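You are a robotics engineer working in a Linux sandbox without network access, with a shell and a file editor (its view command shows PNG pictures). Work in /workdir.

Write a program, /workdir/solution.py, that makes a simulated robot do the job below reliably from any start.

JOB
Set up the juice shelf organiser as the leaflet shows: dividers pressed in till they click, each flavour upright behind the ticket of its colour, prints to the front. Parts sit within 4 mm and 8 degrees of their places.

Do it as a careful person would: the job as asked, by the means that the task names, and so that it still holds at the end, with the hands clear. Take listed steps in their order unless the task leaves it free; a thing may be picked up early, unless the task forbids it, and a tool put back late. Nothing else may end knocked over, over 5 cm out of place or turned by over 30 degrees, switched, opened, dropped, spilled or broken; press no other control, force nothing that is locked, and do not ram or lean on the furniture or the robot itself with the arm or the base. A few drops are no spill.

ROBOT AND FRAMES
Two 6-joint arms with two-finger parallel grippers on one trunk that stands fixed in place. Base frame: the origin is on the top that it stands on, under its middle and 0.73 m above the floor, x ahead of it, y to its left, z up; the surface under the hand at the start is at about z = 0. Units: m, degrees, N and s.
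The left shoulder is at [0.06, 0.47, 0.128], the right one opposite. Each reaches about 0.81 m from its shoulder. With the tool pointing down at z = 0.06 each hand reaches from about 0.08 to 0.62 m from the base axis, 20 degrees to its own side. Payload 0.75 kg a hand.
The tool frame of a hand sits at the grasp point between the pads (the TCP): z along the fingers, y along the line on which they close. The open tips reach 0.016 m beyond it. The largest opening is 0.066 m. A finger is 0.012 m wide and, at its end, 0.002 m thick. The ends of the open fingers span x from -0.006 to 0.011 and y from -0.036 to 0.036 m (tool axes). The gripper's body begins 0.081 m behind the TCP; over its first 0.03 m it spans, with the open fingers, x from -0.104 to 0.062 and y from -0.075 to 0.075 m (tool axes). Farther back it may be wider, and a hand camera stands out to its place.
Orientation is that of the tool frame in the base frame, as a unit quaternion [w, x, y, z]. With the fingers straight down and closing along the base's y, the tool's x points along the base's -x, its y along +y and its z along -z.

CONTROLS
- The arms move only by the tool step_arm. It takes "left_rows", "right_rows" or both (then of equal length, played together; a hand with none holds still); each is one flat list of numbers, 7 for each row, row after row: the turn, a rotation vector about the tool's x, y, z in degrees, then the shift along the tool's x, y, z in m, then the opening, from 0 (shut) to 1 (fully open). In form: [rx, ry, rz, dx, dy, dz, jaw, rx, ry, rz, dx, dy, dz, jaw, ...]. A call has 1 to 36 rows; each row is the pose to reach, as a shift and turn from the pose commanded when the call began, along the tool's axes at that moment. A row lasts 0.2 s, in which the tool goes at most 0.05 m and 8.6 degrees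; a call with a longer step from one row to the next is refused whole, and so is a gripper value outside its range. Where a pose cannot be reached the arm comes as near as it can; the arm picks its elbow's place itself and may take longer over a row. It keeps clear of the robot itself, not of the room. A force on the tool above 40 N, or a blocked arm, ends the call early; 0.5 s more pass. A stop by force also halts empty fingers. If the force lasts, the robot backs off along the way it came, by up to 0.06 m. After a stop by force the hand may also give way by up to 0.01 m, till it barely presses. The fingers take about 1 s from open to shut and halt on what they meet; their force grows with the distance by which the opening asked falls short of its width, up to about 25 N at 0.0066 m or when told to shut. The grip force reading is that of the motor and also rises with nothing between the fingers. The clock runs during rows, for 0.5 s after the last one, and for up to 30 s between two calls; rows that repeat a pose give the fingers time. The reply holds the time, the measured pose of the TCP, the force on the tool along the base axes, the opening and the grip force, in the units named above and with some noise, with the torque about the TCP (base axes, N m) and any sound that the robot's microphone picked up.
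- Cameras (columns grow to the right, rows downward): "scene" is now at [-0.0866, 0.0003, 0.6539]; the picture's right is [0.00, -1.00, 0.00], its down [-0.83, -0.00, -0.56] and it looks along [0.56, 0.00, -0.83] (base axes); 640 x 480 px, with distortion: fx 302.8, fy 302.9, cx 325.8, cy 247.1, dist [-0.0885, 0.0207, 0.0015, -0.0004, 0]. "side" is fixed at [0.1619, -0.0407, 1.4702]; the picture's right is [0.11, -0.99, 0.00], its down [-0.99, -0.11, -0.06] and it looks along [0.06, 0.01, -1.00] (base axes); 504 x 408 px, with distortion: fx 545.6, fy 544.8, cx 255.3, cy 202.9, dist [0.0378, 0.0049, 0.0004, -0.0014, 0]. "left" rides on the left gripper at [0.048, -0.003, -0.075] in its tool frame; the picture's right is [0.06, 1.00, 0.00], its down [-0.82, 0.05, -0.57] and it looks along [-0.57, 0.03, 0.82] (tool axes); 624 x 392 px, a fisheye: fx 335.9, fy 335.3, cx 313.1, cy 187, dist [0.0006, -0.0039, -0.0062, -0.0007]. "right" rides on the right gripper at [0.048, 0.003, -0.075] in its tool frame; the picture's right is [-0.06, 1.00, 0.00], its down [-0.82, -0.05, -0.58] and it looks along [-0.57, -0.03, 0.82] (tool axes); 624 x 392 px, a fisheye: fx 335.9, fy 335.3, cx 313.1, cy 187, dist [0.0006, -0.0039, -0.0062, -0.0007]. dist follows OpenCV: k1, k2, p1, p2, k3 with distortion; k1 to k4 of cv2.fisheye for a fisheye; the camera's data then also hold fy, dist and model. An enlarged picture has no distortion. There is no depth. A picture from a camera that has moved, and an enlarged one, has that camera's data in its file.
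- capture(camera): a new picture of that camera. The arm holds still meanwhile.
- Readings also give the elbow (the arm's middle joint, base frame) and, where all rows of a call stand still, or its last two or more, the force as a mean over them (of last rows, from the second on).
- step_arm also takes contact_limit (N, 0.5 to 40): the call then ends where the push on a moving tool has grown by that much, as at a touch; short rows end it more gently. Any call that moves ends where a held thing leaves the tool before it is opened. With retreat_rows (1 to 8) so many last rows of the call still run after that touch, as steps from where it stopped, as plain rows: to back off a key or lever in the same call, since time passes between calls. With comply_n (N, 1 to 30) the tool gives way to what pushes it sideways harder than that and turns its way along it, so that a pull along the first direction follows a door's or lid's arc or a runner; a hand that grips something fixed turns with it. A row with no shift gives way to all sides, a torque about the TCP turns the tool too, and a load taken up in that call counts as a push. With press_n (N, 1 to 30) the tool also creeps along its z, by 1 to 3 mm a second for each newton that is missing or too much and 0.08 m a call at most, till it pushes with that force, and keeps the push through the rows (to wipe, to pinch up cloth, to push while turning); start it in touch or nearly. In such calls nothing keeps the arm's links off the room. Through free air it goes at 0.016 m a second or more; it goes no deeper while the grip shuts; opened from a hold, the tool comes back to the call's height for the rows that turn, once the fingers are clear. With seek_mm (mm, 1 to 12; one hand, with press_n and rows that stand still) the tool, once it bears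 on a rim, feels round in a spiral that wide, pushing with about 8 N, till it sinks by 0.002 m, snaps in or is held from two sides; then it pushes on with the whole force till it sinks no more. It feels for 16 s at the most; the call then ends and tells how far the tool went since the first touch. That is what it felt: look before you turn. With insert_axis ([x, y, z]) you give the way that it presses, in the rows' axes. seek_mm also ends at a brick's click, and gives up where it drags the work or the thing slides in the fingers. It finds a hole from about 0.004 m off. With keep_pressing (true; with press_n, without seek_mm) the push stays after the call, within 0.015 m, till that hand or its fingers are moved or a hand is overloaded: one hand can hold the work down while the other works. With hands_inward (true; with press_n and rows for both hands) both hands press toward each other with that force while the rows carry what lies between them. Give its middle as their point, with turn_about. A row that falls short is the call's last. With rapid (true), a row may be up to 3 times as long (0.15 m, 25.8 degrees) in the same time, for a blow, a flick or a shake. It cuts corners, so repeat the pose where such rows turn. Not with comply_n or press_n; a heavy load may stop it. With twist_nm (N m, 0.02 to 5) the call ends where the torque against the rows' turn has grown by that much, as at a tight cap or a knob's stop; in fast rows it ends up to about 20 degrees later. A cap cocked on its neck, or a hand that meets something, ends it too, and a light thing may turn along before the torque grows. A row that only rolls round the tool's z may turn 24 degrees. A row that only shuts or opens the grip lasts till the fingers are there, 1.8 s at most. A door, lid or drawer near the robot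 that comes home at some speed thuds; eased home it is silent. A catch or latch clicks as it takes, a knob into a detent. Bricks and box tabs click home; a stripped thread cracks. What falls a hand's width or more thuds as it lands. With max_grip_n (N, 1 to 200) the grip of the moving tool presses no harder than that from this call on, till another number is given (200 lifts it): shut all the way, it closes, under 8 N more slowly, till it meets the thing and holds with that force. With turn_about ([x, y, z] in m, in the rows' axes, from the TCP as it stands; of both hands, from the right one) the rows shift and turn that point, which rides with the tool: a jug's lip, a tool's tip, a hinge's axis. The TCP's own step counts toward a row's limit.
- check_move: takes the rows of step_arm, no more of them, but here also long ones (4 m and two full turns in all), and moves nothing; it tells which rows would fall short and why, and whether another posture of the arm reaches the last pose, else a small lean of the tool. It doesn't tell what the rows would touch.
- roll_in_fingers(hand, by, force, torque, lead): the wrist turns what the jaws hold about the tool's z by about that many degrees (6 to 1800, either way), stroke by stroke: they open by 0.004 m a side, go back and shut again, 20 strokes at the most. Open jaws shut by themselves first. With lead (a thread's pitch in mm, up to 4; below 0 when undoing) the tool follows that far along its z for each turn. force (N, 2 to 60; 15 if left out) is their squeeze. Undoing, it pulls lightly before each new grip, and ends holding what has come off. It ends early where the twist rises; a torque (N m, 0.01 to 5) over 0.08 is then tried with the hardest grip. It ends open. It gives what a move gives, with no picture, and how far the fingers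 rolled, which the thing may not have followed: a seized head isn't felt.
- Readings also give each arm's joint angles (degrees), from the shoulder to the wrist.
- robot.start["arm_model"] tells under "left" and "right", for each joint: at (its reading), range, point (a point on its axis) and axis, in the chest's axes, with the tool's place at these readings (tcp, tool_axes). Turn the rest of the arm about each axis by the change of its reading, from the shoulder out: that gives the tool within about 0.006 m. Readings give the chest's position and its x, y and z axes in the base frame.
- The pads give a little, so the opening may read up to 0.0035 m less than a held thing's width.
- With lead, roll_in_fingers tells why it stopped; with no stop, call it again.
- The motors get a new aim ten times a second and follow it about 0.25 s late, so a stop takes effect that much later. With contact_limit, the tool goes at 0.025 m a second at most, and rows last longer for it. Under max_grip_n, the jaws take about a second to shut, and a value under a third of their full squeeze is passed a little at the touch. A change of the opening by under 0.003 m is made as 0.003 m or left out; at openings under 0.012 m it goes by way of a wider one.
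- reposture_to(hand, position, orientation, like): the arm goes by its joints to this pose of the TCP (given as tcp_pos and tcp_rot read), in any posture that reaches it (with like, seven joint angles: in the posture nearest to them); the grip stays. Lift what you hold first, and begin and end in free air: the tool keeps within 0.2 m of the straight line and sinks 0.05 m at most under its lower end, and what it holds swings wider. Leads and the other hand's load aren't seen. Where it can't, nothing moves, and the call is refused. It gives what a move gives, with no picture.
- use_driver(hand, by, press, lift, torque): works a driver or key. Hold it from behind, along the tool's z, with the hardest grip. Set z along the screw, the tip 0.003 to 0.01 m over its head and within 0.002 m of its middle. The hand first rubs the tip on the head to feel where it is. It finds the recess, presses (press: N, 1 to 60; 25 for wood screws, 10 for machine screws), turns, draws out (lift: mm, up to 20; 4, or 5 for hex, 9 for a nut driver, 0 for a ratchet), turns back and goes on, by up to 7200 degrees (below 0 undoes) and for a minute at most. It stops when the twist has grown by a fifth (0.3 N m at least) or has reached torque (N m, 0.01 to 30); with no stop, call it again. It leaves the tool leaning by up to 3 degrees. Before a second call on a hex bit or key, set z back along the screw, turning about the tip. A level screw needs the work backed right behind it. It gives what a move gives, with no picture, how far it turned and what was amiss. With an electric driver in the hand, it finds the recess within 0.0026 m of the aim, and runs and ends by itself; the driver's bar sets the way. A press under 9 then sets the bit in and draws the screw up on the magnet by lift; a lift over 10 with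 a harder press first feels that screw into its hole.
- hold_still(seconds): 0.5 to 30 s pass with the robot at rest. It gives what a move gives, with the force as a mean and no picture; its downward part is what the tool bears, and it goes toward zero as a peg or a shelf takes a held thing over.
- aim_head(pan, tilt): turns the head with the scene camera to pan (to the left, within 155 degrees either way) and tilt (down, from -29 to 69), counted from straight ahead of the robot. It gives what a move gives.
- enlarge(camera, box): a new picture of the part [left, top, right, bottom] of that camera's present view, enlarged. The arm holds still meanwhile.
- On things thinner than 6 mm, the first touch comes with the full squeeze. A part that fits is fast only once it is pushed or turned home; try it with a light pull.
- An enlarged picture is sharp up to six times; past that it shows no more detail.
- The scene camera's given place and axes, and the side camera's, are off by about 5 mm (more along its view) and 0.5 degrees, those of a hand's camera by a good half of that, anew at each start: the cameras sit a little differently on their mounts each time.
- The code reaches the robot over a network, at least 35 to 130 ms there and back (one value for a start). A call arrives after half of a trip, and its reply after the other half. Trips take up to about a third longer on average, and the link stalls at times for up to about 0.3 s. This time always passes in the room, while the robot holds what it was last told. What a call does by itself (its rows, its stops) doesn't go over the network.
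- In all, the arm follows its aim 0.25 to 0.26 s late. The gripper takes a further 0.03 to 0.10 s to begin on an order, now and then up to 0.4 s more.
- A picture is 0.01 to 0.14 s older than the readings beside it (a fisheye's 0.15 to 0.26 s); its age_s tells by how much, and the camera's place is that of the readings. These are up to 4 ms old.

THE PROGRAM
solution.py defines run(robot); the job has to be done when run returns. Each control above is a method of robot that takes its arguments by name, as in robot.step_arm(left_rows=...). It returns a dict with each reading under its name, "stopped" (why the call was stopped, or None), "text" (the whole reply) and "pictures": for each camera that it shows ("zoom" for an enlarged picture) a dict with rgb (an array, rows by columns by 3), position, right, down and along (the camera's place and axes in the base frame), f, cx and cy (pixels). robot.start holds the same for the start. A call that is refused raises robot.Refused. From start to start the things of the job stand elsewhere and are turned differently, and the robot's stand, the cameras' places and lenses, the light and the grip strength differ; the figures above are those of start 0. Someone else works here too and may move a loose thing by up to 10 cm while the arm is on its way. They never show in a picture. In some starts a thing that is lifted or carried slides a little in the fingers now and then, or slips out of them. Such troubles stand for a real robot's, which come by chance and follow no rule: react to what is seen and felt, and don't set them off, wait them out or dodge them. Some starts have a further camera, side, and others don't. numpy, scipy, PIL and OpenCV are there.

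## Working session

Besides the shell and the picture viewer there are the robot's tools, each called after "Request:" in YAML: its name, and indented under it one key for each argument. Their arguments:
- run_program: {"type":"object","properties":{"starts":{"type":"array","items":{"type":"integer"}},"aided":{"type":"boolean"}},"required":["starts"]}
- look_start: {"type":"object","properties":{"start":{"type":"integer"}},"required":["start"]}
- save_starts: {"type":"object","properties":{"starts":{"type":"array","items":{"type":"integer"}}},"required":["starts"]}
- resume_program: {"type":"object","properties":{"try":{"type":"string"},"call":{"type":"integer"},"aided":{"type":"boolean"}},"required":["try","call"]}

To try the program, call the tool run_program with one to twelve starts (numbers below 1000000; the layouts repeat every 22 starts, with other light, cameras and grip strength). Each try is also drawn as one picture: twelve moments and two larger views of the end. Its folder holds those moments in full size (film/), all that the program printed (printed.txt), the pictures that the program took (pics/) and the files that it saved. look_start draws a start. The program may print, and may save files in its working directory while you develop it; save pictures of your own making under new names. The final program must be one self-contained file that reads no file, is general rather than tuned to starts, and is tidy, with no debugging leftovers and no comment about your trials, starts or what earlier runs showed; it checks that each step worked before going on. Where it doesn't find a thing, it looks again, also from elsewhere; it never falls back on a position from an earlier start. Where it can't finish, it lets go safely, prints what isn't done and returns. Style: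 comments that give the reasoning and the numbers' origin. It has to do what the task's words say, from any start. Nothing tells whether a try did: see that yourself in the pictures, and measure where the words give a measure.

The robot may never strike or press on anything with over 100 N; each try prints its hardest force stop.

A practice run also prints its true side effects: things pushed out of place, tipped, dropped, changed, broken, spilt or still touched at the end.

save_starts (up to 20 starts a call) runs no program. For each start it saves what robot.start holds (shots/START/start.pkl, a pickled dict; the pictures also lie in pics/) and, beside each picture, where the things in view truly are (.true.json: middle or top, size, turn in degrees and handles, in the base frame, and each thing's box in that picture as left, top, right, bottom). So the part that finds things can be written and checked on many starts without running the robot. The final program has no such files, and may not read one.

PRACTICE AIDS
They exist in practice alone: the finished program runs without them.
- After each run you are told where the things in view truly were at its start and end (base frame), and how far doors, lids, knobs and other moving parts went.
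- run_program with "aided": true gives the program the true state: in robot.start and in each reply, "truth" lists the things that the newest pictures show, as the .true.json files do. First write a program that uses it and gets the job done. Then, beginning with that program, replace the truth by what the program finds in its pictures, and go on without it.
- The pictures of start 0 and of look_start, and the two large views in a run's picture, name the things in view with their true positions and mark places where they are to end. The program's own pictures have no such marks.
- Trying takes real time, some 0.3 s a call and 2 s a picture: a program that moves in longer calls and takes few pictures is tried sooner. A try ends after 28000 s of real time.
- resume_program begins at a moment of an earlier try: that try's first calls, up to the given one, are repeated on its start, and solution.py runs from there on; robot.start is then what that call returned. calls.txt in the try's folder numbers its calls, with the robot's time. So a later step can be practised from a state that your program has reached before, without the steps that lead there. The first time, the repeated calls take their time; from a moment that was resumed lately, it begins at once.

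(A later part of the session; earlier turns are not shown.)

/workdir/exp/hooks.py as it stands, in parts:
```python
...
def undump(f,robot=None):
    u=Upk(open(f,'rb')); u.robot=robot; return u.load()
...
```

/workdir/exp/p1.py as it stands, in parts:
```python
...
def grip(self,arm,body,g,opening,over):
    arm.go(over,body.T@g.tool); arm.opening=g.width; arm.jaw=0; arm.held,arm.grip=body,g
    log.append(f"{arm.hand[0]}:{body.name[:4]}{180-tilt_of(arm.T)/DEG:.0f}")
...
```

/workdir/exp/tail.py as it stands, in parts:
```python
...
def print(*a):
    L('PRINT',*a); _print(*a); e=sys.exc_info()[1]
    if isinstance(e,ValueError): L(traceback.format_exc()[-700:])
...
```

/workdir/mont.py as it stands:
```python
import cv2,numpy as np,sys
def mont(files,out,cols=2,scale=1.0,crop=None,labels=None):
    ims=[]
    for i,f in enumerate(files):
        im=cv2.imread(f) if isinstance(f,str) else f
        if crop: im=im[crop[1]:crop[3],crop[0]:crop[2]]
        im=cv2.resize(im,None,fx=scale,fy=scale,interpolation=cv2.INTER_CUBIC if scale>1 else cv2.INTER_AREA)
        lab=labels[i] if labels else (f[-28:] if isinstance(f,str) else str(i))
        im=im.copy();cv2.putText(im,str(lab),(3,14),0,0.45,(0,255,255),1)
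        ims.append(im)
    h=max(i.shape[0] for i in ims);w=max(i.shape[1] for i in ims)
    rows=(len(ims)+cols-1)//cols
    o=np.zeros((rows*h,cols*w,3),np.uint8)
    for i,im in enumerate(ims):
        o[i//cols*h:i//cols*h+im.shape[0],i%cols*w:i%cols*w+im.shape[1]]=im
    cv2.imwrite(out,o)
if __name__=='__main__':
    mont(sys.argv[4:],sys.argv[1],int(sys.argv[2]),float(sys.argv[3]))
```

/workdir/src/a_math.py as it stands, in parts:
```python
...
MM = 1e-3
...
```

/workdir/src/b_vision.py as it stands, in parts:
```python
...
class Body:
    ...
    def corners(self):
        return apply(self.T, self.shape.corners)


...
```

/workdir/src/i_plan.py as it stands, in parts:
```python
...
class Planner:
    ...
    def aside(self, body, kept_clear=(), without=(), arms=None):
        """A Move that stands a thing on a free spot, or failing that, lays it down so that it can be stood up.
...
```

Request:
run_program:
  starts: [2,17,16,20]
  aided: true

```text
start 2: the program ran to its end; ended at 1130 s after 577 calls; force stops 0; side effects: none; picture: runs/032_start2/film.png
truly, at the start (base frame, m): lane deck middle [0.335, 0.042, 0.008], turned 19.0 degrees; back stop middle [0.488, 0.285, 0.044], turned 135.0 degrees; back stop middle [0.399, 0.307, 0.044], turned 125.0 degrees; back stop middle [0.319, 0.422, 0.044], turned 91.0 degrees; guava shelf ticket middle [0.244, 0.3, 0.031], turned -99.0 degrees; litchi shelf ticket middle [0.268, 0.448, 0.031], turned -99.0 degrees; orange shelf ticket middle [0.256, 0.374, 0.031], turned -99.0 degrees; guava drink carton middle [0.158, -0.165, 0.06], turned -119.0 degrees; litchi drink carton middle [0.231, -0.343, 0.068], turned -162.0 degrees; orange drink carton middle [0.311, -0.214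, 0.068], turned -91.0 degrees; guava drink carton middle [0.391, -0.156, 0.068], turned -59.0 degrees; litchi drink carton middle [0.496, -0.381, 0.068], turned -20.0 degrees; orange drink carton middle [0.477, -0.254, 0.068], turned -66.0 degrees; lane divider middle [0.44, 0.451, 0.034], turned -99.0 degrees; lane divider middle [0.435, 0.416, 0.034], turned -99.0 degrees; lane divider middle [0.429, 0.38, 0.034], turned -99.0 degrees
truly, at the end (base frame, m): lane deck middle [0.225, 0.032, 0.008], turned 6.0 degrees; back stop middle [0.222, 0.067, 0.042], turned 6.0 degrees; back stop middle [0.287, 0.074, 0.042], turned 7.0 degrees; back stop middle [0.155, 0.06, 0.042], turned 6.0 degrees; guava shelf ticket middle [0.167, -0.04, 0.027], turned 6.0 degrees; litchi shelf ticket middle [0.428, 0.104, 0.002], turned 175.0 degrees; orange shelf ticket middle [0.259, 0.372, 0.031], turned -98.0 degrees; guava drink carton middle [0.158, -0.165, 0.06], turned -119.0 degrees; litchi drink carton middle [0.231, -0.343, 0.068], turned -162.0 degrees; orange drink carton middle [0.311, -0.214, 0.068], turned -91.0 degrees; guava drink carton middle [0.391, -0.156, 0.068], turned -59.0 degrees; litchi drink carton middle [0.496, -0.381, 0.068], turned -20.0 degrees; orange drink carton middle [0.477, -0.254, 0.068], turned -66.0 degrees; lane divider middle [0.192, 0.029, 0.03], turned -174.0 degrees; lane divider middle [0.127, 0.022, 0.03], turned -174.0 degrees; lane divider middle [0.324, 0.043, 0.03], turned 6.0 degrees
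Looking again: dev drop
Looking again: dev drop
Looking again: dev drop
Looking again: dev drop
Looking again: no way to take the litchi ticket
Looking again: no way to take the litchi ticket
Looking again: no way to take the litchi ticket
Looking again: no way to take the litchi ticket
Looking again: no way to take the litchi ticket
Looking again: no way to take the litchi ticket
Looking again: no way to take the litchi ticket
Looking again: no way to take the litchi ticket
Not done: litchi ticket, orange ticket, back guava carton, back litchi carton, back orange carton, front guava carton, front litchi carton, front orange carton
calls 577 robot 1112 s wall 1386 s mem 658 MB

start 17: the program ran to its end; ended at 1161 s after 558 calls; force stops 0; side effects: none; picture: runs/032_start17/film.png
truly, at the start (base frame, m): lane deck middle [0.314, 0.021, 0.008], turned 159.0 degrees; back stop middle [0.32, 0.32, 0.044], turned 160.0 degrees; back stop middle [0.321, 0.476, 0.044], turned -179.0 degrees; back stop middle [0.396, 0.323, 0.044], turned -23.0 degrees; guava shelf ticket middle [0.268, 0.288, 0.031], turned -88.0 degrees; litchi shelf ticket middle [0.263, 0.438, 0.031], turned -88.0 degrees; orange shelf ticket middle [0.266, 0.363, 0.031], turned -88.0 degrees; guava drink carton middle [0.121, -0.32, 0.06], turned 50.0 degrees; litchi drink carton middle [0.133, -0.144, 0.024], turned 160.0 degrees; orange drink carton middle [0.144, -0.22, 0.06], turned -8.0 degrees; guava drink carton middle [0.448, -0.169, 0.068], turned -10.0 degrees; litchi drink carton middle [0.477, -0.277, 0.068], turned -25.0 degrees; orange drink carton middle [0.355, -0.267, 0.068], turned 18.0 degrees; lane divider middle [0.432, 0.473, 0.034], turned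 -88.0 degrees; lane divider middle [0.434, 0.437, 0.034], turned -88.0 degrees; lane divider middle [0.435, 0.401, 0.034], turned -88.0 degrees
truly, at the end (base frame, m): lane deck middle [0.234, 0.005, 0.008], turned 178.0 degrees; back stop middle [0.319, 0.321, 0.044], turned 161.0 degrees; back stop middle [0.32, 0.476, 0.044], turned -179.0 degrees; back stop middle [0.395, 0.324, 0.044], turned -23.0 degrees; guava shelf ticket middle [0.267, 0.288, 0.031], turned -88.0 degrees; litchi shelf ticket middle [0.262, 0.438, 0.031], turned -88.0 degrees; orange shelf ticket middle [0.265, 0.363, 0.031], turned -88.0 degrees; guava drink carton middle [0.121, -0.32, 0.06], turned 50.0 degrees; litchi drink carton middle [0.131, 0.169, 0.06], turned -90.0 degrees; orange drink carton middle [0.284, -0.327, 0.068], turned 0.0 degrees; guava drink carton middle [0.448, -0.169, 0.068], turned -10.0 degrees; litchi drink carton middle [0.477, -0.277, 0.068], turned -25.0 degrees; orange drink carton middle [0.355, -0.267, 0.068], turned 18.0 degrees; lane divider middle [0.256, -0.019, 0.021], turned -66.0 degrees; lane divider middle [0.333, 0.002, 0.03], turned 178.0 degrees; lane divider middle [0.299, -0.09, 0.018], turned 118.0 degrees
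Looking again: dev drop
Looking again: the fingers missed the divider
Looking again: dev drop
Looking again: the divider doesn't go in
Looking again: the divider doesn't go in
Looking again: the divider doesn't go in
Looking again: stopped in row 29 (left hand): the held thing left the tool; the commanded pose is now the measured one
Looking again: the divider isn't where it was
Looking again: the divider isn't where it was
Looking again: the divider didn't stay
Looking again: the fingers missed the divider
Looking again: the fingers missed the divider
Not done: divider, divider, divider, back stop, back stop, back stop, guava ticket, litchi ticket, orange ticket, back guava carton, back litchi carton, back orange carton, front guava carton, front litchi carton, front orange carton
calls 558 robot 1161 s wall 1560 s mem 728 MB

start 16: the program ran to its end; ended at 2534 s after 1094 calls; force stops 0; side effects: lane ticket orange is still touched; picture: runs/032_start16/film.png
truly, at the start (base frame, m): lane deck middle [0.286, 0.014, 0.008], turned 88.0 degrees; back stop middle [0.322, 0.358, 0.044], turned 70.0 degrees; back stop middle [0.336, 0.208, 0.036], turned -134.0 degrees; back stop middle [0.47, 0.208, 0.036], turned 164.0 degrees; guava shelf ticket middle [0.25, 0.326, 0.031], turned -96.0 degrees; litchi shelf ticket middle [0.266, 0.475, 0.031], turned -96.0 degrees; orange shelf ticket middle [0.258, 0.4, 0.031], turned -96.0 degrees; guava drink carton middle [0.168, -0.145, 0.06], turned -175.0 degrees; litchi drink carton middle [0.268, -0.234, 0.068], turned -30.0 degrees; orange drink carton middle [0.143, -0.333, 0.024], turned 41.0 degrees; guava drink carton middle [0.547, -0.497, 0.021], turned 5.0 degrees; litchi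 drink carton middle [0.494, -0.165, 0.068], turned -117.0 degrees; orange drink carton middle [0.481, -0.312, 0.068], turned 61.0 degrees; lane divider middle [0.438, 0.487, 0.034], turned -96.0 degrees; lane divider middle [0.434, 0.451, 0.034], turned -96.0 degrees; lane divider middle [0.43, 0.415, 0.034], turned -96.0 degrees
truly, at the end (base frame, m): lane deck middle [0.232, 0.012, 0.008], turned 171.0 degrees; back stop middle [0.161, -0.011, 0.042], turned 171.0 degrees; back stop middle [0.226, -0.022, 0.042], turned 171.0 degrees; back stop middle [0.291, -0.033, 0.042], turned 170.0 degrees; guava shelf ticket middle [0.307, 0.067, 0.027], turned 171.0 degrees; litchi shelf ticket middle [0.242, 0.078, 0.027], turned 171.0 degrees; orange shelf ticket middle [0.239, 0.002, 0.239], turned 83.0 degrees; guava drink carton middle [0.168, -0.145, 0.06], turned -175.0 degrees; litchi drink carton middle [0.268, -0.234, 0.068], turned -30.0 degrees; orange drink carton middle [0.143, -0.333, 0.024], turned 41.0 degrees; guava drink carton middle [0.547, -0.497, 0.021], turned 5.0 degrees; litchi drink carton middle [0.494, -0.165, 0.068], turned -117.0 degrees; orange drink carton middle [0.481, -0.312, 0.068], turned 61.0 degrees; lane divider middle [0.264, 0.007, 0.03], turned 171.0 degrees; lane divider middle [0.329, -0.004, 0.03], turned 171.0 degrees; lane divider middle [0.199, 0.018, 0.03], turned 171.0 degrees
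Looking again: dev drop
Looking again: dev drop
Looking again: dev drop
Looking again: dev drop
Looking again: the litchi ticket doesn't go in
Looking again: dev drop
Not done: orange ticket, back guava carton, back litchi carton, back orange carton, front guava carton, front litchi carton, front orange carton
calls 1094 robot 2534 s wall 3333 s mem 667 MB

start 20: the program ran to its end; ended at 1926 s after 739 calls; force stops 0; side effects: none; picture: runs/032_start20/film.png
truly, at the start (base frame, m): lane deck middle [0.237, -0.007, 0.008], turned 95.0 degrees; back stop middle [0.436, 0.126, 0.018], turned 121.0 degrees; back stop middle [0.267, 0.182, 0.044], turned 110.0 degrees; back stop middle [0.268, 0.295, 0.044], turned 116.0 degrees; guava shelf ticket middle [0.215, 0.23, 0.031], turned -90.0 degrees; litchi shelf ticket middle [0.215, 0.38, 0.031], turned -90.0 degrees; orange shelf ticket middle [0.215, 0.305, 0.031], turned -90.0 degrees; guava drink carton middle [0.269, -0.337, 0.068], turned -48.0 degrees; litchi drink carton middle [0.178, -0.321, 0.068], turned -125.0 degrees; orange drink carton middle [0.18, -0.234, 0.068], turned 30.0 degrees; guava drink carton middle [0.383, -0.392, 0.068], turned 124.0 degrees; litchi drink carton middle [0.287, -0.221, 0.068], turned -42.0 degrees; orange drink carton middle [0.465, -0.376, 0.068], turned -155.0 degrees; lane divider middle [0.385, 0.41, 0.034], turned -90.0 degrees; lane divider middle [0.385, 0.374, 0.034], turned -90.0 degrees; lane divider middle [0.385, 0.338, 0.034], turned -90.0 degrees
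truly, at the end (base frame, m): lane deck middle [0.229, -0.009, 0.008], turned 171.0 degrees; back stop middle [0.158, -0.033, 0.042], turned 170.0 degrees; back stop middle [0.288, -0.055, 0.042], turned 171.0 degrees; back stop middle [0.223, -0.044, 0.042], turned 170.0 degrees; guava shelf ticket middle [0.336, 0.074, 0.062], turned 170.0 degrees; litchi shelf ticket middle [0.267, 0.236, 0.043], turned -122.0 degrees; orange shelf ticket middle [0.161, 0.257, 0.002], turned -116.0 degrees; guava drink carton middle [0.269, -0.337, 0.068], turned -48.0 degrees; litchi drink carton middle [0.178, -0.321, 0.068], turned -125.0 degrees; orange drink carton middle [0.18, -0.234, 0.068], turned 30.0 degrees; guava drink carton middle [0.383, -0.392, 0.068], turned 124.0 degrees; litchi drink carton middle [0.287, -0.221, 0.068], turned -42.0 degrees; orange drink carton middle [0.465, -0.376, 0.068], turned -155.0 degrees; lane divider middle [0.262, -0.015, 0.03], turned 171.0 degrees; lane divider middle [0.327, -0.026, 0.03], turned 171.0 degrees; lane divider middle [0.197, -0.004, 0.03], turned 170.0 degrees
Looking again: dev drop
Looking again: dev drop
Looking again: dev drop
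Looking again: stopped in row 19 (left hand): the held thing left the tool; the commanded pose is now the measured one
Looking again: the guava ticket isn't where it was
Looking again: the guava ticket isn't where it was
Looking again: the guava ticket isn't where it was
Looking again: the left hand has met something
Looking again: the guava ticket isn't where it was
Looking again: the guava ticket isn't where it was
Looking again: the guava ticket isn't where it was
Not done: guava ticket, litchi ticket, orange ticket, back guava carton, back litchi carton, back orange carton, front guava carton, front litchi carton, front orange carton
calls 739 robot 1926 s wall 2110 s mem 677 MB
```

```bash
cd /workdir && for s in 2 16; do echo == $s; ./ev 032_start$s | cut -c1-130 | head -48; done
```

```text
== 2
71  search [('orange', '[484.0 -252.6]', '1', '0.90'), ('guava carton', '[397.3 -155.6]', '0', '0.83'), ('orange carton'
82  heard: thud
83  DROPPED divider 0.43 [410.5 279.2]
83  : dev drop
96  search [('divider', '[397.5 217.2]', '106', '0.74'), ('back stop', '[538.9 326.2]', '90', '0.75'), ('back stop', '[4
107  heard: thud
108  DROPPED divider 0.52 [350.3 170.5]
108  : dev drop
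121  search [('divider', '[350.7 182.2]', '64', '0.70'), ('divider', '[418.3 218.0]', '93', '0.52')] 0
194  handover divider True ('[0.0 -0.5]', np.True_, '2.7')
242  handover divider True ('[0.0 0.9]', np.True_, '2.7')
375  DROPPED guava ticket 0.29 [260.3 258.9]
388  search [('guava ticket', '[281.0 221.7]', '113', '0.58')] 0
416  handover guava ticket True ('[0.4 0.0]', np.True_, '2.7')
418  show guava ticket unread False [6.3 0.0 42.1 -0.0 180.0 -0.0] False
433  handover guava ticket True ('[-0.9 0.0]', np.True_, '2.7')
476  heard: thud, thud, thud, thud
477  DROPPED litchi ticket 0.75 [331.3 60.9]
490  search [('litchi ticket', '[430.8 102.2]', '93', '0.66')] 0
492  : no way to take the litchi ticket
505  : no way to take the litchi ticket
577  Not done: litchi ticket, orange ticket, back guava, back litchi carton, back orange carton, front guava carton, fro
== 16
81  heard: thud
82  DROPPED divider 0.69 [414.5 109.5]
82  : dev drop
95  search [('divider', '[399.5 79.0]', '92', '0.56')] 0
106  heard: thud
107  DROPPED divider 0.77 [369.4 27.8]
107  : dev drop
120  search [('divider', '[362.0 29.1]', '81', '0.31')] 0
202  handover divider True ('[0.0 0.5]', np.True_, '2.9')
240  handover divider True ('[0.0 0.6]', np.True_, '2.9')
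280  lower back stop False [291.0 -41.3] lean 1 [0.6 -1.2 8.7 0.0 -0.1 -0.1] [-65.4 34.8] TRUE [-66.3 35.1]
353  DROPPED guava ticket 0.60 [309.2 163.6]
366  search [('guava ticket', '[300.2 162.5]', '1', '0.76')] 0
377  show guava ticket unread False [-0.0 -0.0 0.0 0.0 0.0] True
402  DROPPED litchi ticket 0.71 [264.6 116.2]
415  search [('litchi ticket', '[206.0 126.2]', '88', '0.47')] 0
440  handover litchi ticket True ('[-1.1 0.0]', np.True_, '2.9')
442  show litchi ticket unread False [-0.0 0.0 0.0 -0.0 0.0 -0.0] True
458  handover litchi ticket True ('[-1.8 0.0]', False, '2.9')
474  handover litchi ticket True ('[1.0 0.0]', np.True_, '2.9')
489  handover litchi ticket True ('[0.3 0.0]', False, '2.9')
504  handover litchi ticket True ('[0.9 0.0]', np.True_, '2.9')
516  lower litchi ticket False [243.5 71.5] lean 20 [-0.6 0.4 8.4 -0.2 0.1 -0.2] [-0.5 -65.6] TRUE [-0.4 -67.9]
534  lower litchi ticket False [243.7 72.0] lean 20 [-1.6 0.2 8.3 -0.4 0.5 -0.1] [-1.4 -65.7] TRUE [-1.4 -68.1]
550  lower litchi ticket False [243.7 71.8] lean 20 [-0.0 1.1 8.2 -0.1 0.1 -0.3] [0.0 -64.8] TRUE [-0.5 -66.9]
572  : the litchi ticket doesn't go in
599  lower litchi ticket False [243.9 72.5] lean 20 [-1.1 -2.6 11.8 -1.0 -0.1 -0.0] [-1.2 -68.2] TRUE [-1.9 -71.2]
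617  handover litchi ticket True ('[1.6 0.0]', False, '2.9')
632  handover litchi ticket True ('[-0.5 0.0]', np.True_, '2.9')
662  DROPPED orange ticket 0.60 [227.2 158.8]
675  search [('orange ticket', '[219.5 181.9]', '89', '0.48')] 0
701  handover orange ticket True ('[-0.2 0.0]', np.False_, '2.9')
703  show orange ticket unread False [-0.0 0.0 0.0 -0.0 0.0] False
718  handover orange ticket True ('[-0.3 0.0]', False, '2.9')
735  handover orange ticket True ('[2.5 0.0]', np.True_, '2.9')
751  handover orange ticket True ('[-0.2 0.0]', False, '2.9')
767  handover orange ticket True ('[0.4 0.0]', np.True_, '2.9')
782  handover orange ticket True ('[-1.3 0.0]', False, '2.9')
799  handover orange ticket True ('[1.1 0.0]', np.True_, '2.9')
815  handover orange ticket True ('[-12.5 0.0]', False, '2.9')
832  handover orange ticket True ('[-0.6 0.0]', np.True_, '2.9')
847  handover orange ticket True ('[1.1 0.0]', False, '2.9')
862  handover orange ticket True ('[-0.3 0.0]', np.True_, '2.9')
878  handover orange ticket True ('[-12.5 0.0]', False, '2.9')
893  handover orange ticket True ('[-0.6 0.0]', np.True_, '2.9')
908  handover orange ticket True ('[-12.7 0.0]', False, '2.9')
923  handover orange ticket True ('[0.2 0.0]', np.True_, '2.9')
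938  handover orange ticket True ('[0.7 0.0]', False, '2.9')
```

```bash
cd /workdir && ./lg 032_start16 504 600 'snap' | cut -c1-170 | head -40; grep calibrated runs/032_start16/log.txt; for s in 17 20; do echo == $s; ./ev 032_start$s | cut -c1-130 | head -40; done
```

```text
504 1120 handover litchi ticket True ('[0.9 0 32.1]', np.True_, '2.9')
506 1126  look deck [-1.1 -0.5 0 0 0 0.3] local [-0.1 -0.2 0.6 -0.1 -0.1 0] sup 0.83 461
506 1126  in_hand litchi ticket [1.5 0 -1.7 0 0.1 -0.1] share 0.55 views 1 open 2.9 [2.0 -67.7 105.4] TRUE [1.6 -67.6 107.0] yaw -1 tilt 1
512 1142    f 0 [-1.8 -0.4 11.9 -0.5 -0.1 0] [0.2 -4.8 0.2]
513 1145    f 8 [-0.3 1.7 8.1 0.2 -0.1 -0.1] [-1.0 -3.5 4.7]
514 1148    f 5 [-0.7 0.9 7.8 -0.2 0.6 0.3] [-0.3 7.7 18.6]
515 1150    f 12 [-0.7 0.5 7.9 -0.2 0.3 -0.1] [-5.3 -21.0 15.8]
516 1152  lower litchi ticket False [243.5 71.5 4.0] lean 20 [-0.6 0.4 8.4 -0.2 0.1 -0.2] [-0.5 -65.6 35.4] TRUE [-0.4 -67.9 38.0] yaw 0 til
519 1158  look deck [-0.2 -0.5 0 0 0 0.1] local [-0.3 -0.3 1.0 -0.1 0 0] sup 0.83 473
519 1158  in_hand litchi ticket [0.0 0 0.1 0 0 -0.2] share 0.51 views 1 open 2.9 [0.1 -68.4 109.4] TRUE [0.8 -68.7 111.0] yaw 0 tilt 1
530 1184    f 0 [-2.7 0.3 9.5 -0.5 0 0.1] [3.2 13.1 1.3]
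531 1187    f 8 [-1.8 0.8 8.7 0.1 0.2 -0.1] [-2.3 -15.9 4.4]
532 1189    f 5 [-1.8 0.2 8.5 -0.4 0.5 -0.1] [0.5 3.5 15.7]
533 1192    f 12 [-1.8 0 8.4 -0.4 0.5 -0.1] [-2.4 -7.9 18.6]
534 1194  lower litchi ticket False [243.7 72.0 4.0] lean 20 [-1.6 0.2 8.3 -0.4 0.5 -0.1] [-1.4 -65.7 35.3] TRUE [-1.4 -68.1 38.0] yaw 0 til
537 1199  look deck [0.0 0.2 0 0 0 -0.1] local [0 -0.1 0.3 0 0 0] sup 0.85 447
537 1199  in_hand litchi ticket [-0.1 0 -0.1 0 0.1 0.1] share 0.53 views 1 open 2.9 [-0.6 -68.2 101.2] TRUE [-0.4 -67.9 103.0] yaw 0 tilt 0
546 1222    f 0 [-1.8 -1.8 12.3 -0.3 0 0.1] [0.3 2.7 -0.2]
547 1225    f 8 [-0.5 1.9 8.2 0.7 -0.2 -0.2] [0.5 1.1 2.4]
548 1227    f 5 [-0.4 0.7 8.3 -0.2 0.1 -0.1] [0.8 6.6 4.1]
549 1230    f 12 [-0.7 0.7 8.2 -0.3 0.2 -0.3] [-1.5 4.9 20.9]
550 1232  lower litchi ticket False [243.7 71.8 4.0] lean 20 [0 1.1 8.2 -0.1 0.1 -0.3] [0.0 -64.8 35.2] TRUE [-0.5 -66.9 37.0] yaw 0 tilt 0
553 1237  look deck [0 0 0 0 0 0] local [0.1 -0.1 0 -0.1 0 0] sup 0.85 458
553 1237  in_hand litchi ticket [0 0 0 0 0 0] share 0.52 views 1 open 2.9 [-0.9 -67.0 99.9] TRUE [-0.5 -66.9 101.0] yaw 0 tilt 0
567 1270    f 0 [-2.6 1.1 10.6 -0.3 0 -0.3] [2.8 15.8 1.3]
568 1273    f 8 [-0.7 2.6 8.8 0 0 0.2] [0.9 9.0 -0.4]
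569 1276    f 5 [-1.1 -0.4 9.1 -0.4 0.4 -0.2] [-1.7 0.3 15.3]
570 1278    f 12 [-1.2 -0.1 9.0 -0.2 0.3 0.1] [-6.2 -21.7 15.9]
571 1280  lower litchi ticket False [243.7 71.9 4.0] lean 20 [-0.9 0.2 8.8 -0.2 0.3 0.3] [-0.8 -65.7 35.8] TRUE [-1.4 -68.1 37.0] yaw 0 tilt
572 1283 PRINT Looking again: the litchi ticket doesn't go in
585 1291 survey missing []
587 1302  look deck [-1.2 -1.1 0 0 0 0.4] local [0 -0.2 0.4 -0.1 -0.1 0] sup 0.84 459
587 1302  in_hand litchi ticket [0.1 0.1 0.5 0 -0.1 0.1] share 0.51 views 1 open 2.9 [0.5 -67.8 98.5] TRUE [0.6 -67.7 99.0] yaw 0 tilt 0
595 1323    f 0 [-1.9 -1.1 10.5 -0.6 0 -0.2] [2.2 18.9 1.3]
596 1325    f 8 [-0.8 1.9 8.8 0.3 0 -0.1] [-1.0 1.9 7.0]
597 1328    f 5 [-1.2 0.8 8.6 -0.2 0.5 0.2] [-4.6 -21.9 8.6]
598 1330    f 12 [-1.2 0.3 8.8 -0.4 0.2 0.1] [-1.2 3.9 20.6]
599 1332  lower litchi ticket False [243.9 72.5 4.0] lean 20 [-1.1 -2.6 11.8 -1.0 -0.1 0] [-1.2 -68.2 38.8] TRUE [-1.9 -71.2 40.0] yaw 0 til
30 73 calibrated left 6 [-0.4 -0.0 -0.1 -0.7 -1.6 1.7] cam [2.2 -1.7 1.4 -0.1 -0.0 0.1]
45 118 calibrated right 6 [-1.4 0.1 -0.0 3.7 0.1 1.8] cam [3.1 -0.0 -4.3 0.0 -0.1 0.2]
== 17
81  heard: thud
82  DROPPED divider 0.70 [360.1 30.0]
82  : dev drop
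95  search [('divider', '[347.6 28.8]', '11', '0.26')] 0
105  : the fingers missed the divider
119  search [('divider', '[364.3 18.0]', '70', '0.40')] 0
131  DROPPED divider 0.90 [309.2 -1.3]
131  : dev drop
144  search [('divider', '[285.7 3.4]', '87', '0.48')] 0
192  lower divider False [263.8 2.4] lean 0 [0.4 1.8 15.7 0.2 0.0 -0.0] [-32.6 1.7] TRUE [-33.1 1.8]
202  lower divider False [264.0 2.5] lean 0 [2.0 2.2 15.2 0.0 -0.1 -0.2] [-31.1 2.2] TRUE [-32.1 1.9]
212  lower divider False [263.9 2.3] lean 0 [-0.5 2.4 20.3 0.3 0.2] [-33.4 2.3] TRUE [-34.1 1.8]
223  lower divider False [263.9 2.1] lean 0 [1.2 0.7 16.2 -0.1 0.0 -0.0] [-31.8 0.8] TRUE [-33.0 0.8]
224  : the divider doesn't go in
237  search [('divider', '[283.4 -20.3]', '87', '0.46')] 0
247  lower divider False [264.2 2.4] lean 0 [0.0 2.5 16.5 0.4 0.0 -0.2] [-33.0 2.3] TRUE [-34.1 2.8]
258  lower divider False [263.8 2.6] lean 2 [0.9 1.5 15.9 0.0 0.0] [-32.0 1.5] TRUE [-32.1 1.9]
269  lower divider False [264.0 2.6] lean 2 [0.0 2.3 16.8 -0.1 -0.0 -0.1] [-33.0 2.3] TRUE [-34.1 2.8]
280  lower divider False [263.9 2.6] lean 4 [1.5 1.3 16.8 0.0 -0.0 -0.0] [-31.5 1.3] TRUE [-32.1 1.9]
281  : the divider doesn't go in
294  search [('divider', '[285.6 -49.0]', '90', '0.60')] 0
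303  lower divider False [264.0 2.6] lean 7 [0.4 2.7 17.4 0.4 0.2] [-32.5 2.5] TRUE [-33.2 3.8]
315  lower divider False [263.9 2.6] lean 10 [0.4 2.1 16.3 0.4 0.2 -0.0] [-32.5 1.9] TRUE [-33.1 2.8]
328  lower divider False [263.9 2.7] lean 14 [0.8 0.5 15.6 0.2 -0.1] [-32.3 0.4] TRUE [-33.1 1.8]
347  lower divider False [264.1 2.3] lean 18 [-1.0 -1.9 15.0 -0.2 -0.1] [-31.9 1.8] TRUE [-32.2 3.9]
361  search [('divider', '[290.2 -76.3]', '89', '0.57')] 0
371  lower divider False [264.6 1.6] lean 15 [-0.0 -2.3 15.4 -0.4 0.1] [-33.0 2.1] TRUE [-33.2 4.8]
393  STOPPED step_arm stopped in row 29 (left hand): the held thing left the tool; the commanded pose is now the measure
393  : stopped in row 29 (left hand): the held thing left the tool; the commanded pose is now the measured one
407  search [('divider', '[253.5 -20.8]', '88', '0.54'), ('divider', '[271.8 -109.9]', '119', '0.35')] 0
451  : the divider isn't where it was
464  search [('divider', '[279.5 -5.8]', '5', '0.52')] 0
468  : the divider isn't where it was
481  search [] 1
483  search [] 1
507  search [('divider', '[264.8 2.8]', '0', '0.46')] 0
510  check divider False 1.2 mm 0.1 [-33.5 -1.0]
510  : the divider didn't stay
523  search [('divider', '[208.4 65.6]', '7', '0.58')] 0
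532  : the fingers missed the divider
== 20
79  heard: thud
80  DROPPED divider 0.61 [393.3 107.8]
80  : dev drop
93  search [('divider', '[388.2 73.3]', '92', '0.66')] 0
104  heard: thud
105  DROPPED divider 0.36 [378.3 340.1]
105  : dev drop
118  search [('divider', '[377.3 339.9]', '0', '0.83')] 0
220  handover divider True ('[0.0 0.2]', np.True_, '2.9')
320  DROPPED guava ticket 0.13 [208.6 228.7]
333  search [('guava ticket', '[202.3 217.6]', '19', '0.13')] 0
343  STOPPED step_arm stopped in row 19 (left hand): the held thing left the tool; the commanded pose is now the measure
343  : stopped in row 19 (left hand): the held thing left the tool; the commanded pose is now the measured one
357  search [('guava ticket', '[367.5 85.0]', '91', '0.44'), ('orange ticket', '[152.4 253.3]', '80', '0.41')] 1
359  search [] 1
362  search [] 1
396  survey missing ['litchi ticket']
400  : the guava ticket isn't where it was
413  search [('guava ticket', '[414.5 60.6]', '5', '0.31')] 1
451  survey missing ['litchi ticket']
456  : the guava ticket isn't where it was
469  search [('guava ticket', '[368.3 84.6]', '89', '0.45')] 1
525  search [('guava ticket', '[414.5 60.4]', '6', '0.31')] 1
570  : the left hand has met something
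584  search [('guava ticket', '[368.8 83.8]', '91', '0.45')] 1
640  search [('guava ticket', '[415.1 60.9]', '10', '0.46')] 1
694  search [('guava ticket', '[372.2 80.3]', '90', '0.37')] 1
739  Not done: guava ticket, litchi ticket, orange ticket, back guava, back litchi carton, back orange carton, front gua
```

```bash
cd /workdir && ./lg 032_start20 318 400 'snap' | cut -c1-170 | head -20; ls runs/032_start20/dbg | awk -F_ '$1>=320 && $1<=415' | grep jpg | tr '\n' ' '; python3 - <<'EOF'
import cv2,glob,numpy as np
d='/workdir/runs/032_start20/dbg/'
a=cv2.imread(d+'0333_survey0.jpg'); print(a.shape)
f=sorted(glob.glob(d+'033[4-9]_at0.jpg')); b=cv2.imread(f[0]); c=cv2.imread(sorted(glob.glob(d+'039[0-9]_survey0.jpg'))[0])
h,w=a.shape[:2]
cr=lambda x:cv2.resize(x[int(.3*h):int(.8*h),int(.15*w):int(.6*w)],(700,428))
cv2.imwrite('/workdir/v/a.jpg',np.vstack([np.hstack([cr(a),cv2.resize(b,(428,428))]),np.hstack([cr(c),cv2.resize(cv2.imread(sorted(glob.glob(d+'039[7-9]_at0.jpg'))[0]),(428,428))])]))
EOF
```

```text
320 710 DROPPED guava ticket 0.13 [208.6 228.7 128.3]
320 710 PRINT Looking again: dev drop
333 715  search [('guava ticket', '[202.3 217.6 52.7]', '19', '0.13')] 0
333 715 survey missing []
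335 729  look_at guava ticket [-20.8 3.9 0.7 1.5 10.2 -0.6] share 0.57
335 729 grip left guava ticket [204.6 233.8 48.0] at [0.0 0 32.0] w 4 lean 5 open 22
341 742  gripped 3.1 [0.2 0.8 0.4 -0.1 0 0.6]
343 750 STOPPED step_arm stopped in row 19 (left hand): the held thing left the tool; the commanded pose is now the measured one
343 750 heard: thud
343 750 PRINT Looking again: stopped in row 19 (left hand): the held thing left the tool; the commanded pose is now the measured one
357 757  search [('guava ticket', '[367.5 85.0 2.9]', '91', '0.44'), ('orange ticket', '[152.4 253.3 8.5]', '80', '0.41')] 1
359 781  search [] 1
362 792  search [] 1
365 802  search [] 1
367 806  search [] 1
370 815  search [] 1
373 825  search [] 1
376 836  search [] 1
378 841  search [] 1
381 849  search [] 1
0333_survey0.jpg 0335_at0.jpg 0359_hunt0.jpg 0362_hunt0.jpg 0365_hunt0.jpg 0367_hunt0.jpg 0370_hunt0.jpg 0373_hunt0.jpg 0376_hunt0.jpg 0378_hunt0.jpg 0381_hunt0.jpg 0383_hunt0.jpg 0387_hunt0.jpg 0390_hunt0.jpg 0393_hunt0.jpg 0396_hunt0.jpg 0396_survey0.jpg 0398_at0.jpg 0400_at0.jpg 0415_hunt0.jpg (1210, 2200, 3)
```

View /workdir/v/a.jpg

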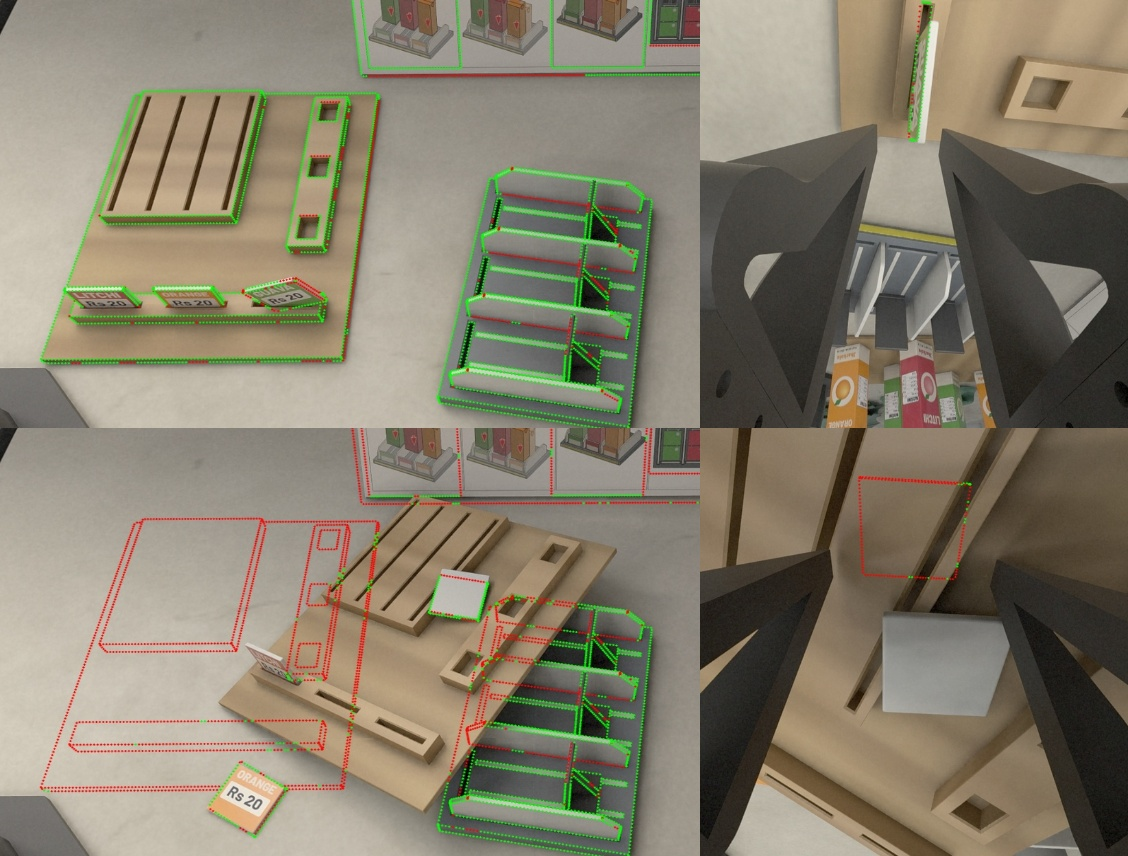

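```bash
cd /workdir && ls runs/032_start2/snap | sort -n | tail -12 | tr '\n' ' '; cat > /tmp/t.py <<'EOF'
from dev import *
J=undump('runs/032_start2/snap/490.pkl',None); W=J.world
b=[b for b in W.things if b.fallen][0]; print((b.corners[:,2]/MM).round(1), b.unread)
m=J.planner.aside(b); print(m and (m.arm.hand,m.cost,m.grip.width))
J=undump('runs/032_start2/snap/492.pkl',None); W=J.world
b=[b for b in W.things if b.fallen][0]; print((b.corners[:,2]/MM).round(1), b.unread)
m=J.planner.aside(b); print(m and (m.arm.hand,m.cost,m.grip.width))
EOF
./py /tmp/t.py; ./lg 032_start2 490 505 snap | cut -c1-150; ./lg 032_start17 95 144 snap | cut -c1-150;  python3 - <<'EOF'
import cv2,glob,numpy as np
d='/workdir/runs/032_start17/dbg/'
cr=lambda x:cv2.resize(x[int(.35*1210):int(.8*1210),int(.33*2200):int(.62*2200)],(400,340))
S=[cv2.imread(d+'0%03d_survey0.jpg'%k) for k in (95,119,144)]
f=sorted(glob.glob(d+'009[6-9]_at0.jpg'))[0]
cv2.imwrite('/workdir/v/a.jpg',np.hstack([cr(S[0]),cv2.resize(cv2.imread(f),(340,340)),cr(S[2])]))
EOF
```

```text
443.pkl 465.pkl 477.pkl 490.pkl 492.pkl 505.pkl 517.pkl 529.pkl 541.pkl 553.pkl 565.pkl 577.pkl [ 6.7  4.7  2.7  0.7  5.8  3.8  1.8 -0.2] False
('left', np.float64(1.7024308952708758), 0.0485)
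[ 1.4 -0.2 -2.6 -4.2  2.4  0.7 -1.6 -3.3] False
None
490 1091  search [('litchi ticket', '[430.8 102.2 3.3]', '93', '0.66')] 0
490 1091 survey missing []
492 1105  look_at litchi ticket [-2.2 4.5 -0.4 0.5 0.6 -2.1] share 0.64
492 1105 PRINT Looking again: no way to take the litchi ticket
505 1112 survey missing []
505 1112 PRINT Looking again: no way to take the litchi ticket
95 189  search [('divider', '[347.6 28.8 36.9]', '11', '0.26')] 0
95 189 survey missing []
97 202  look_at divider [16.0 45.8 9.7 6.1 -7.9 -6.4] share 0.48
99 205  look_at divider [6.5 14.6 10.6 8.0 -2.8 0.1] share 0.51
99 205 grip left divider [332.5 -27.4 48.4] at [0.0 0 35.0] w 4 lean 7 open 22
105 218  gripped 21.9 [-0.3 0.7 -1.9 -0.2 0.1 0.2]
105 218 PRINT Looking again: the fingers missed the divider
119 227  search [('divider', '[364.3 18.0 12.0]', '70', '0.40')] 0
119 227 survey missing []
121 237  look tray [-1.3 -0.1 0 0 0 0.1] local [0.1 0.2 0.3 0.1 -0.1 0] sup 0.83 270
121 237  look_at divider [-1.3 -0.1 0.1 0 0 0.1] share 0.77
121 237 grip left divider [433.6 400.0 34.1] at [0.0 0 35.0] w 4 lean 0 open 22
127 250  gripped 2.7 [-0.3 -0.5 -0.5 -0.1 0.2 0]
131 261 DROPPED divider 0.90 [309.2 -1.3 146.8]
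131 261 PRINT Looking again: dev drop
144 267  search [('divider', '[285.7 3.4 19.3]', '87', '0.48')] 0
144 267 survey missing []
```

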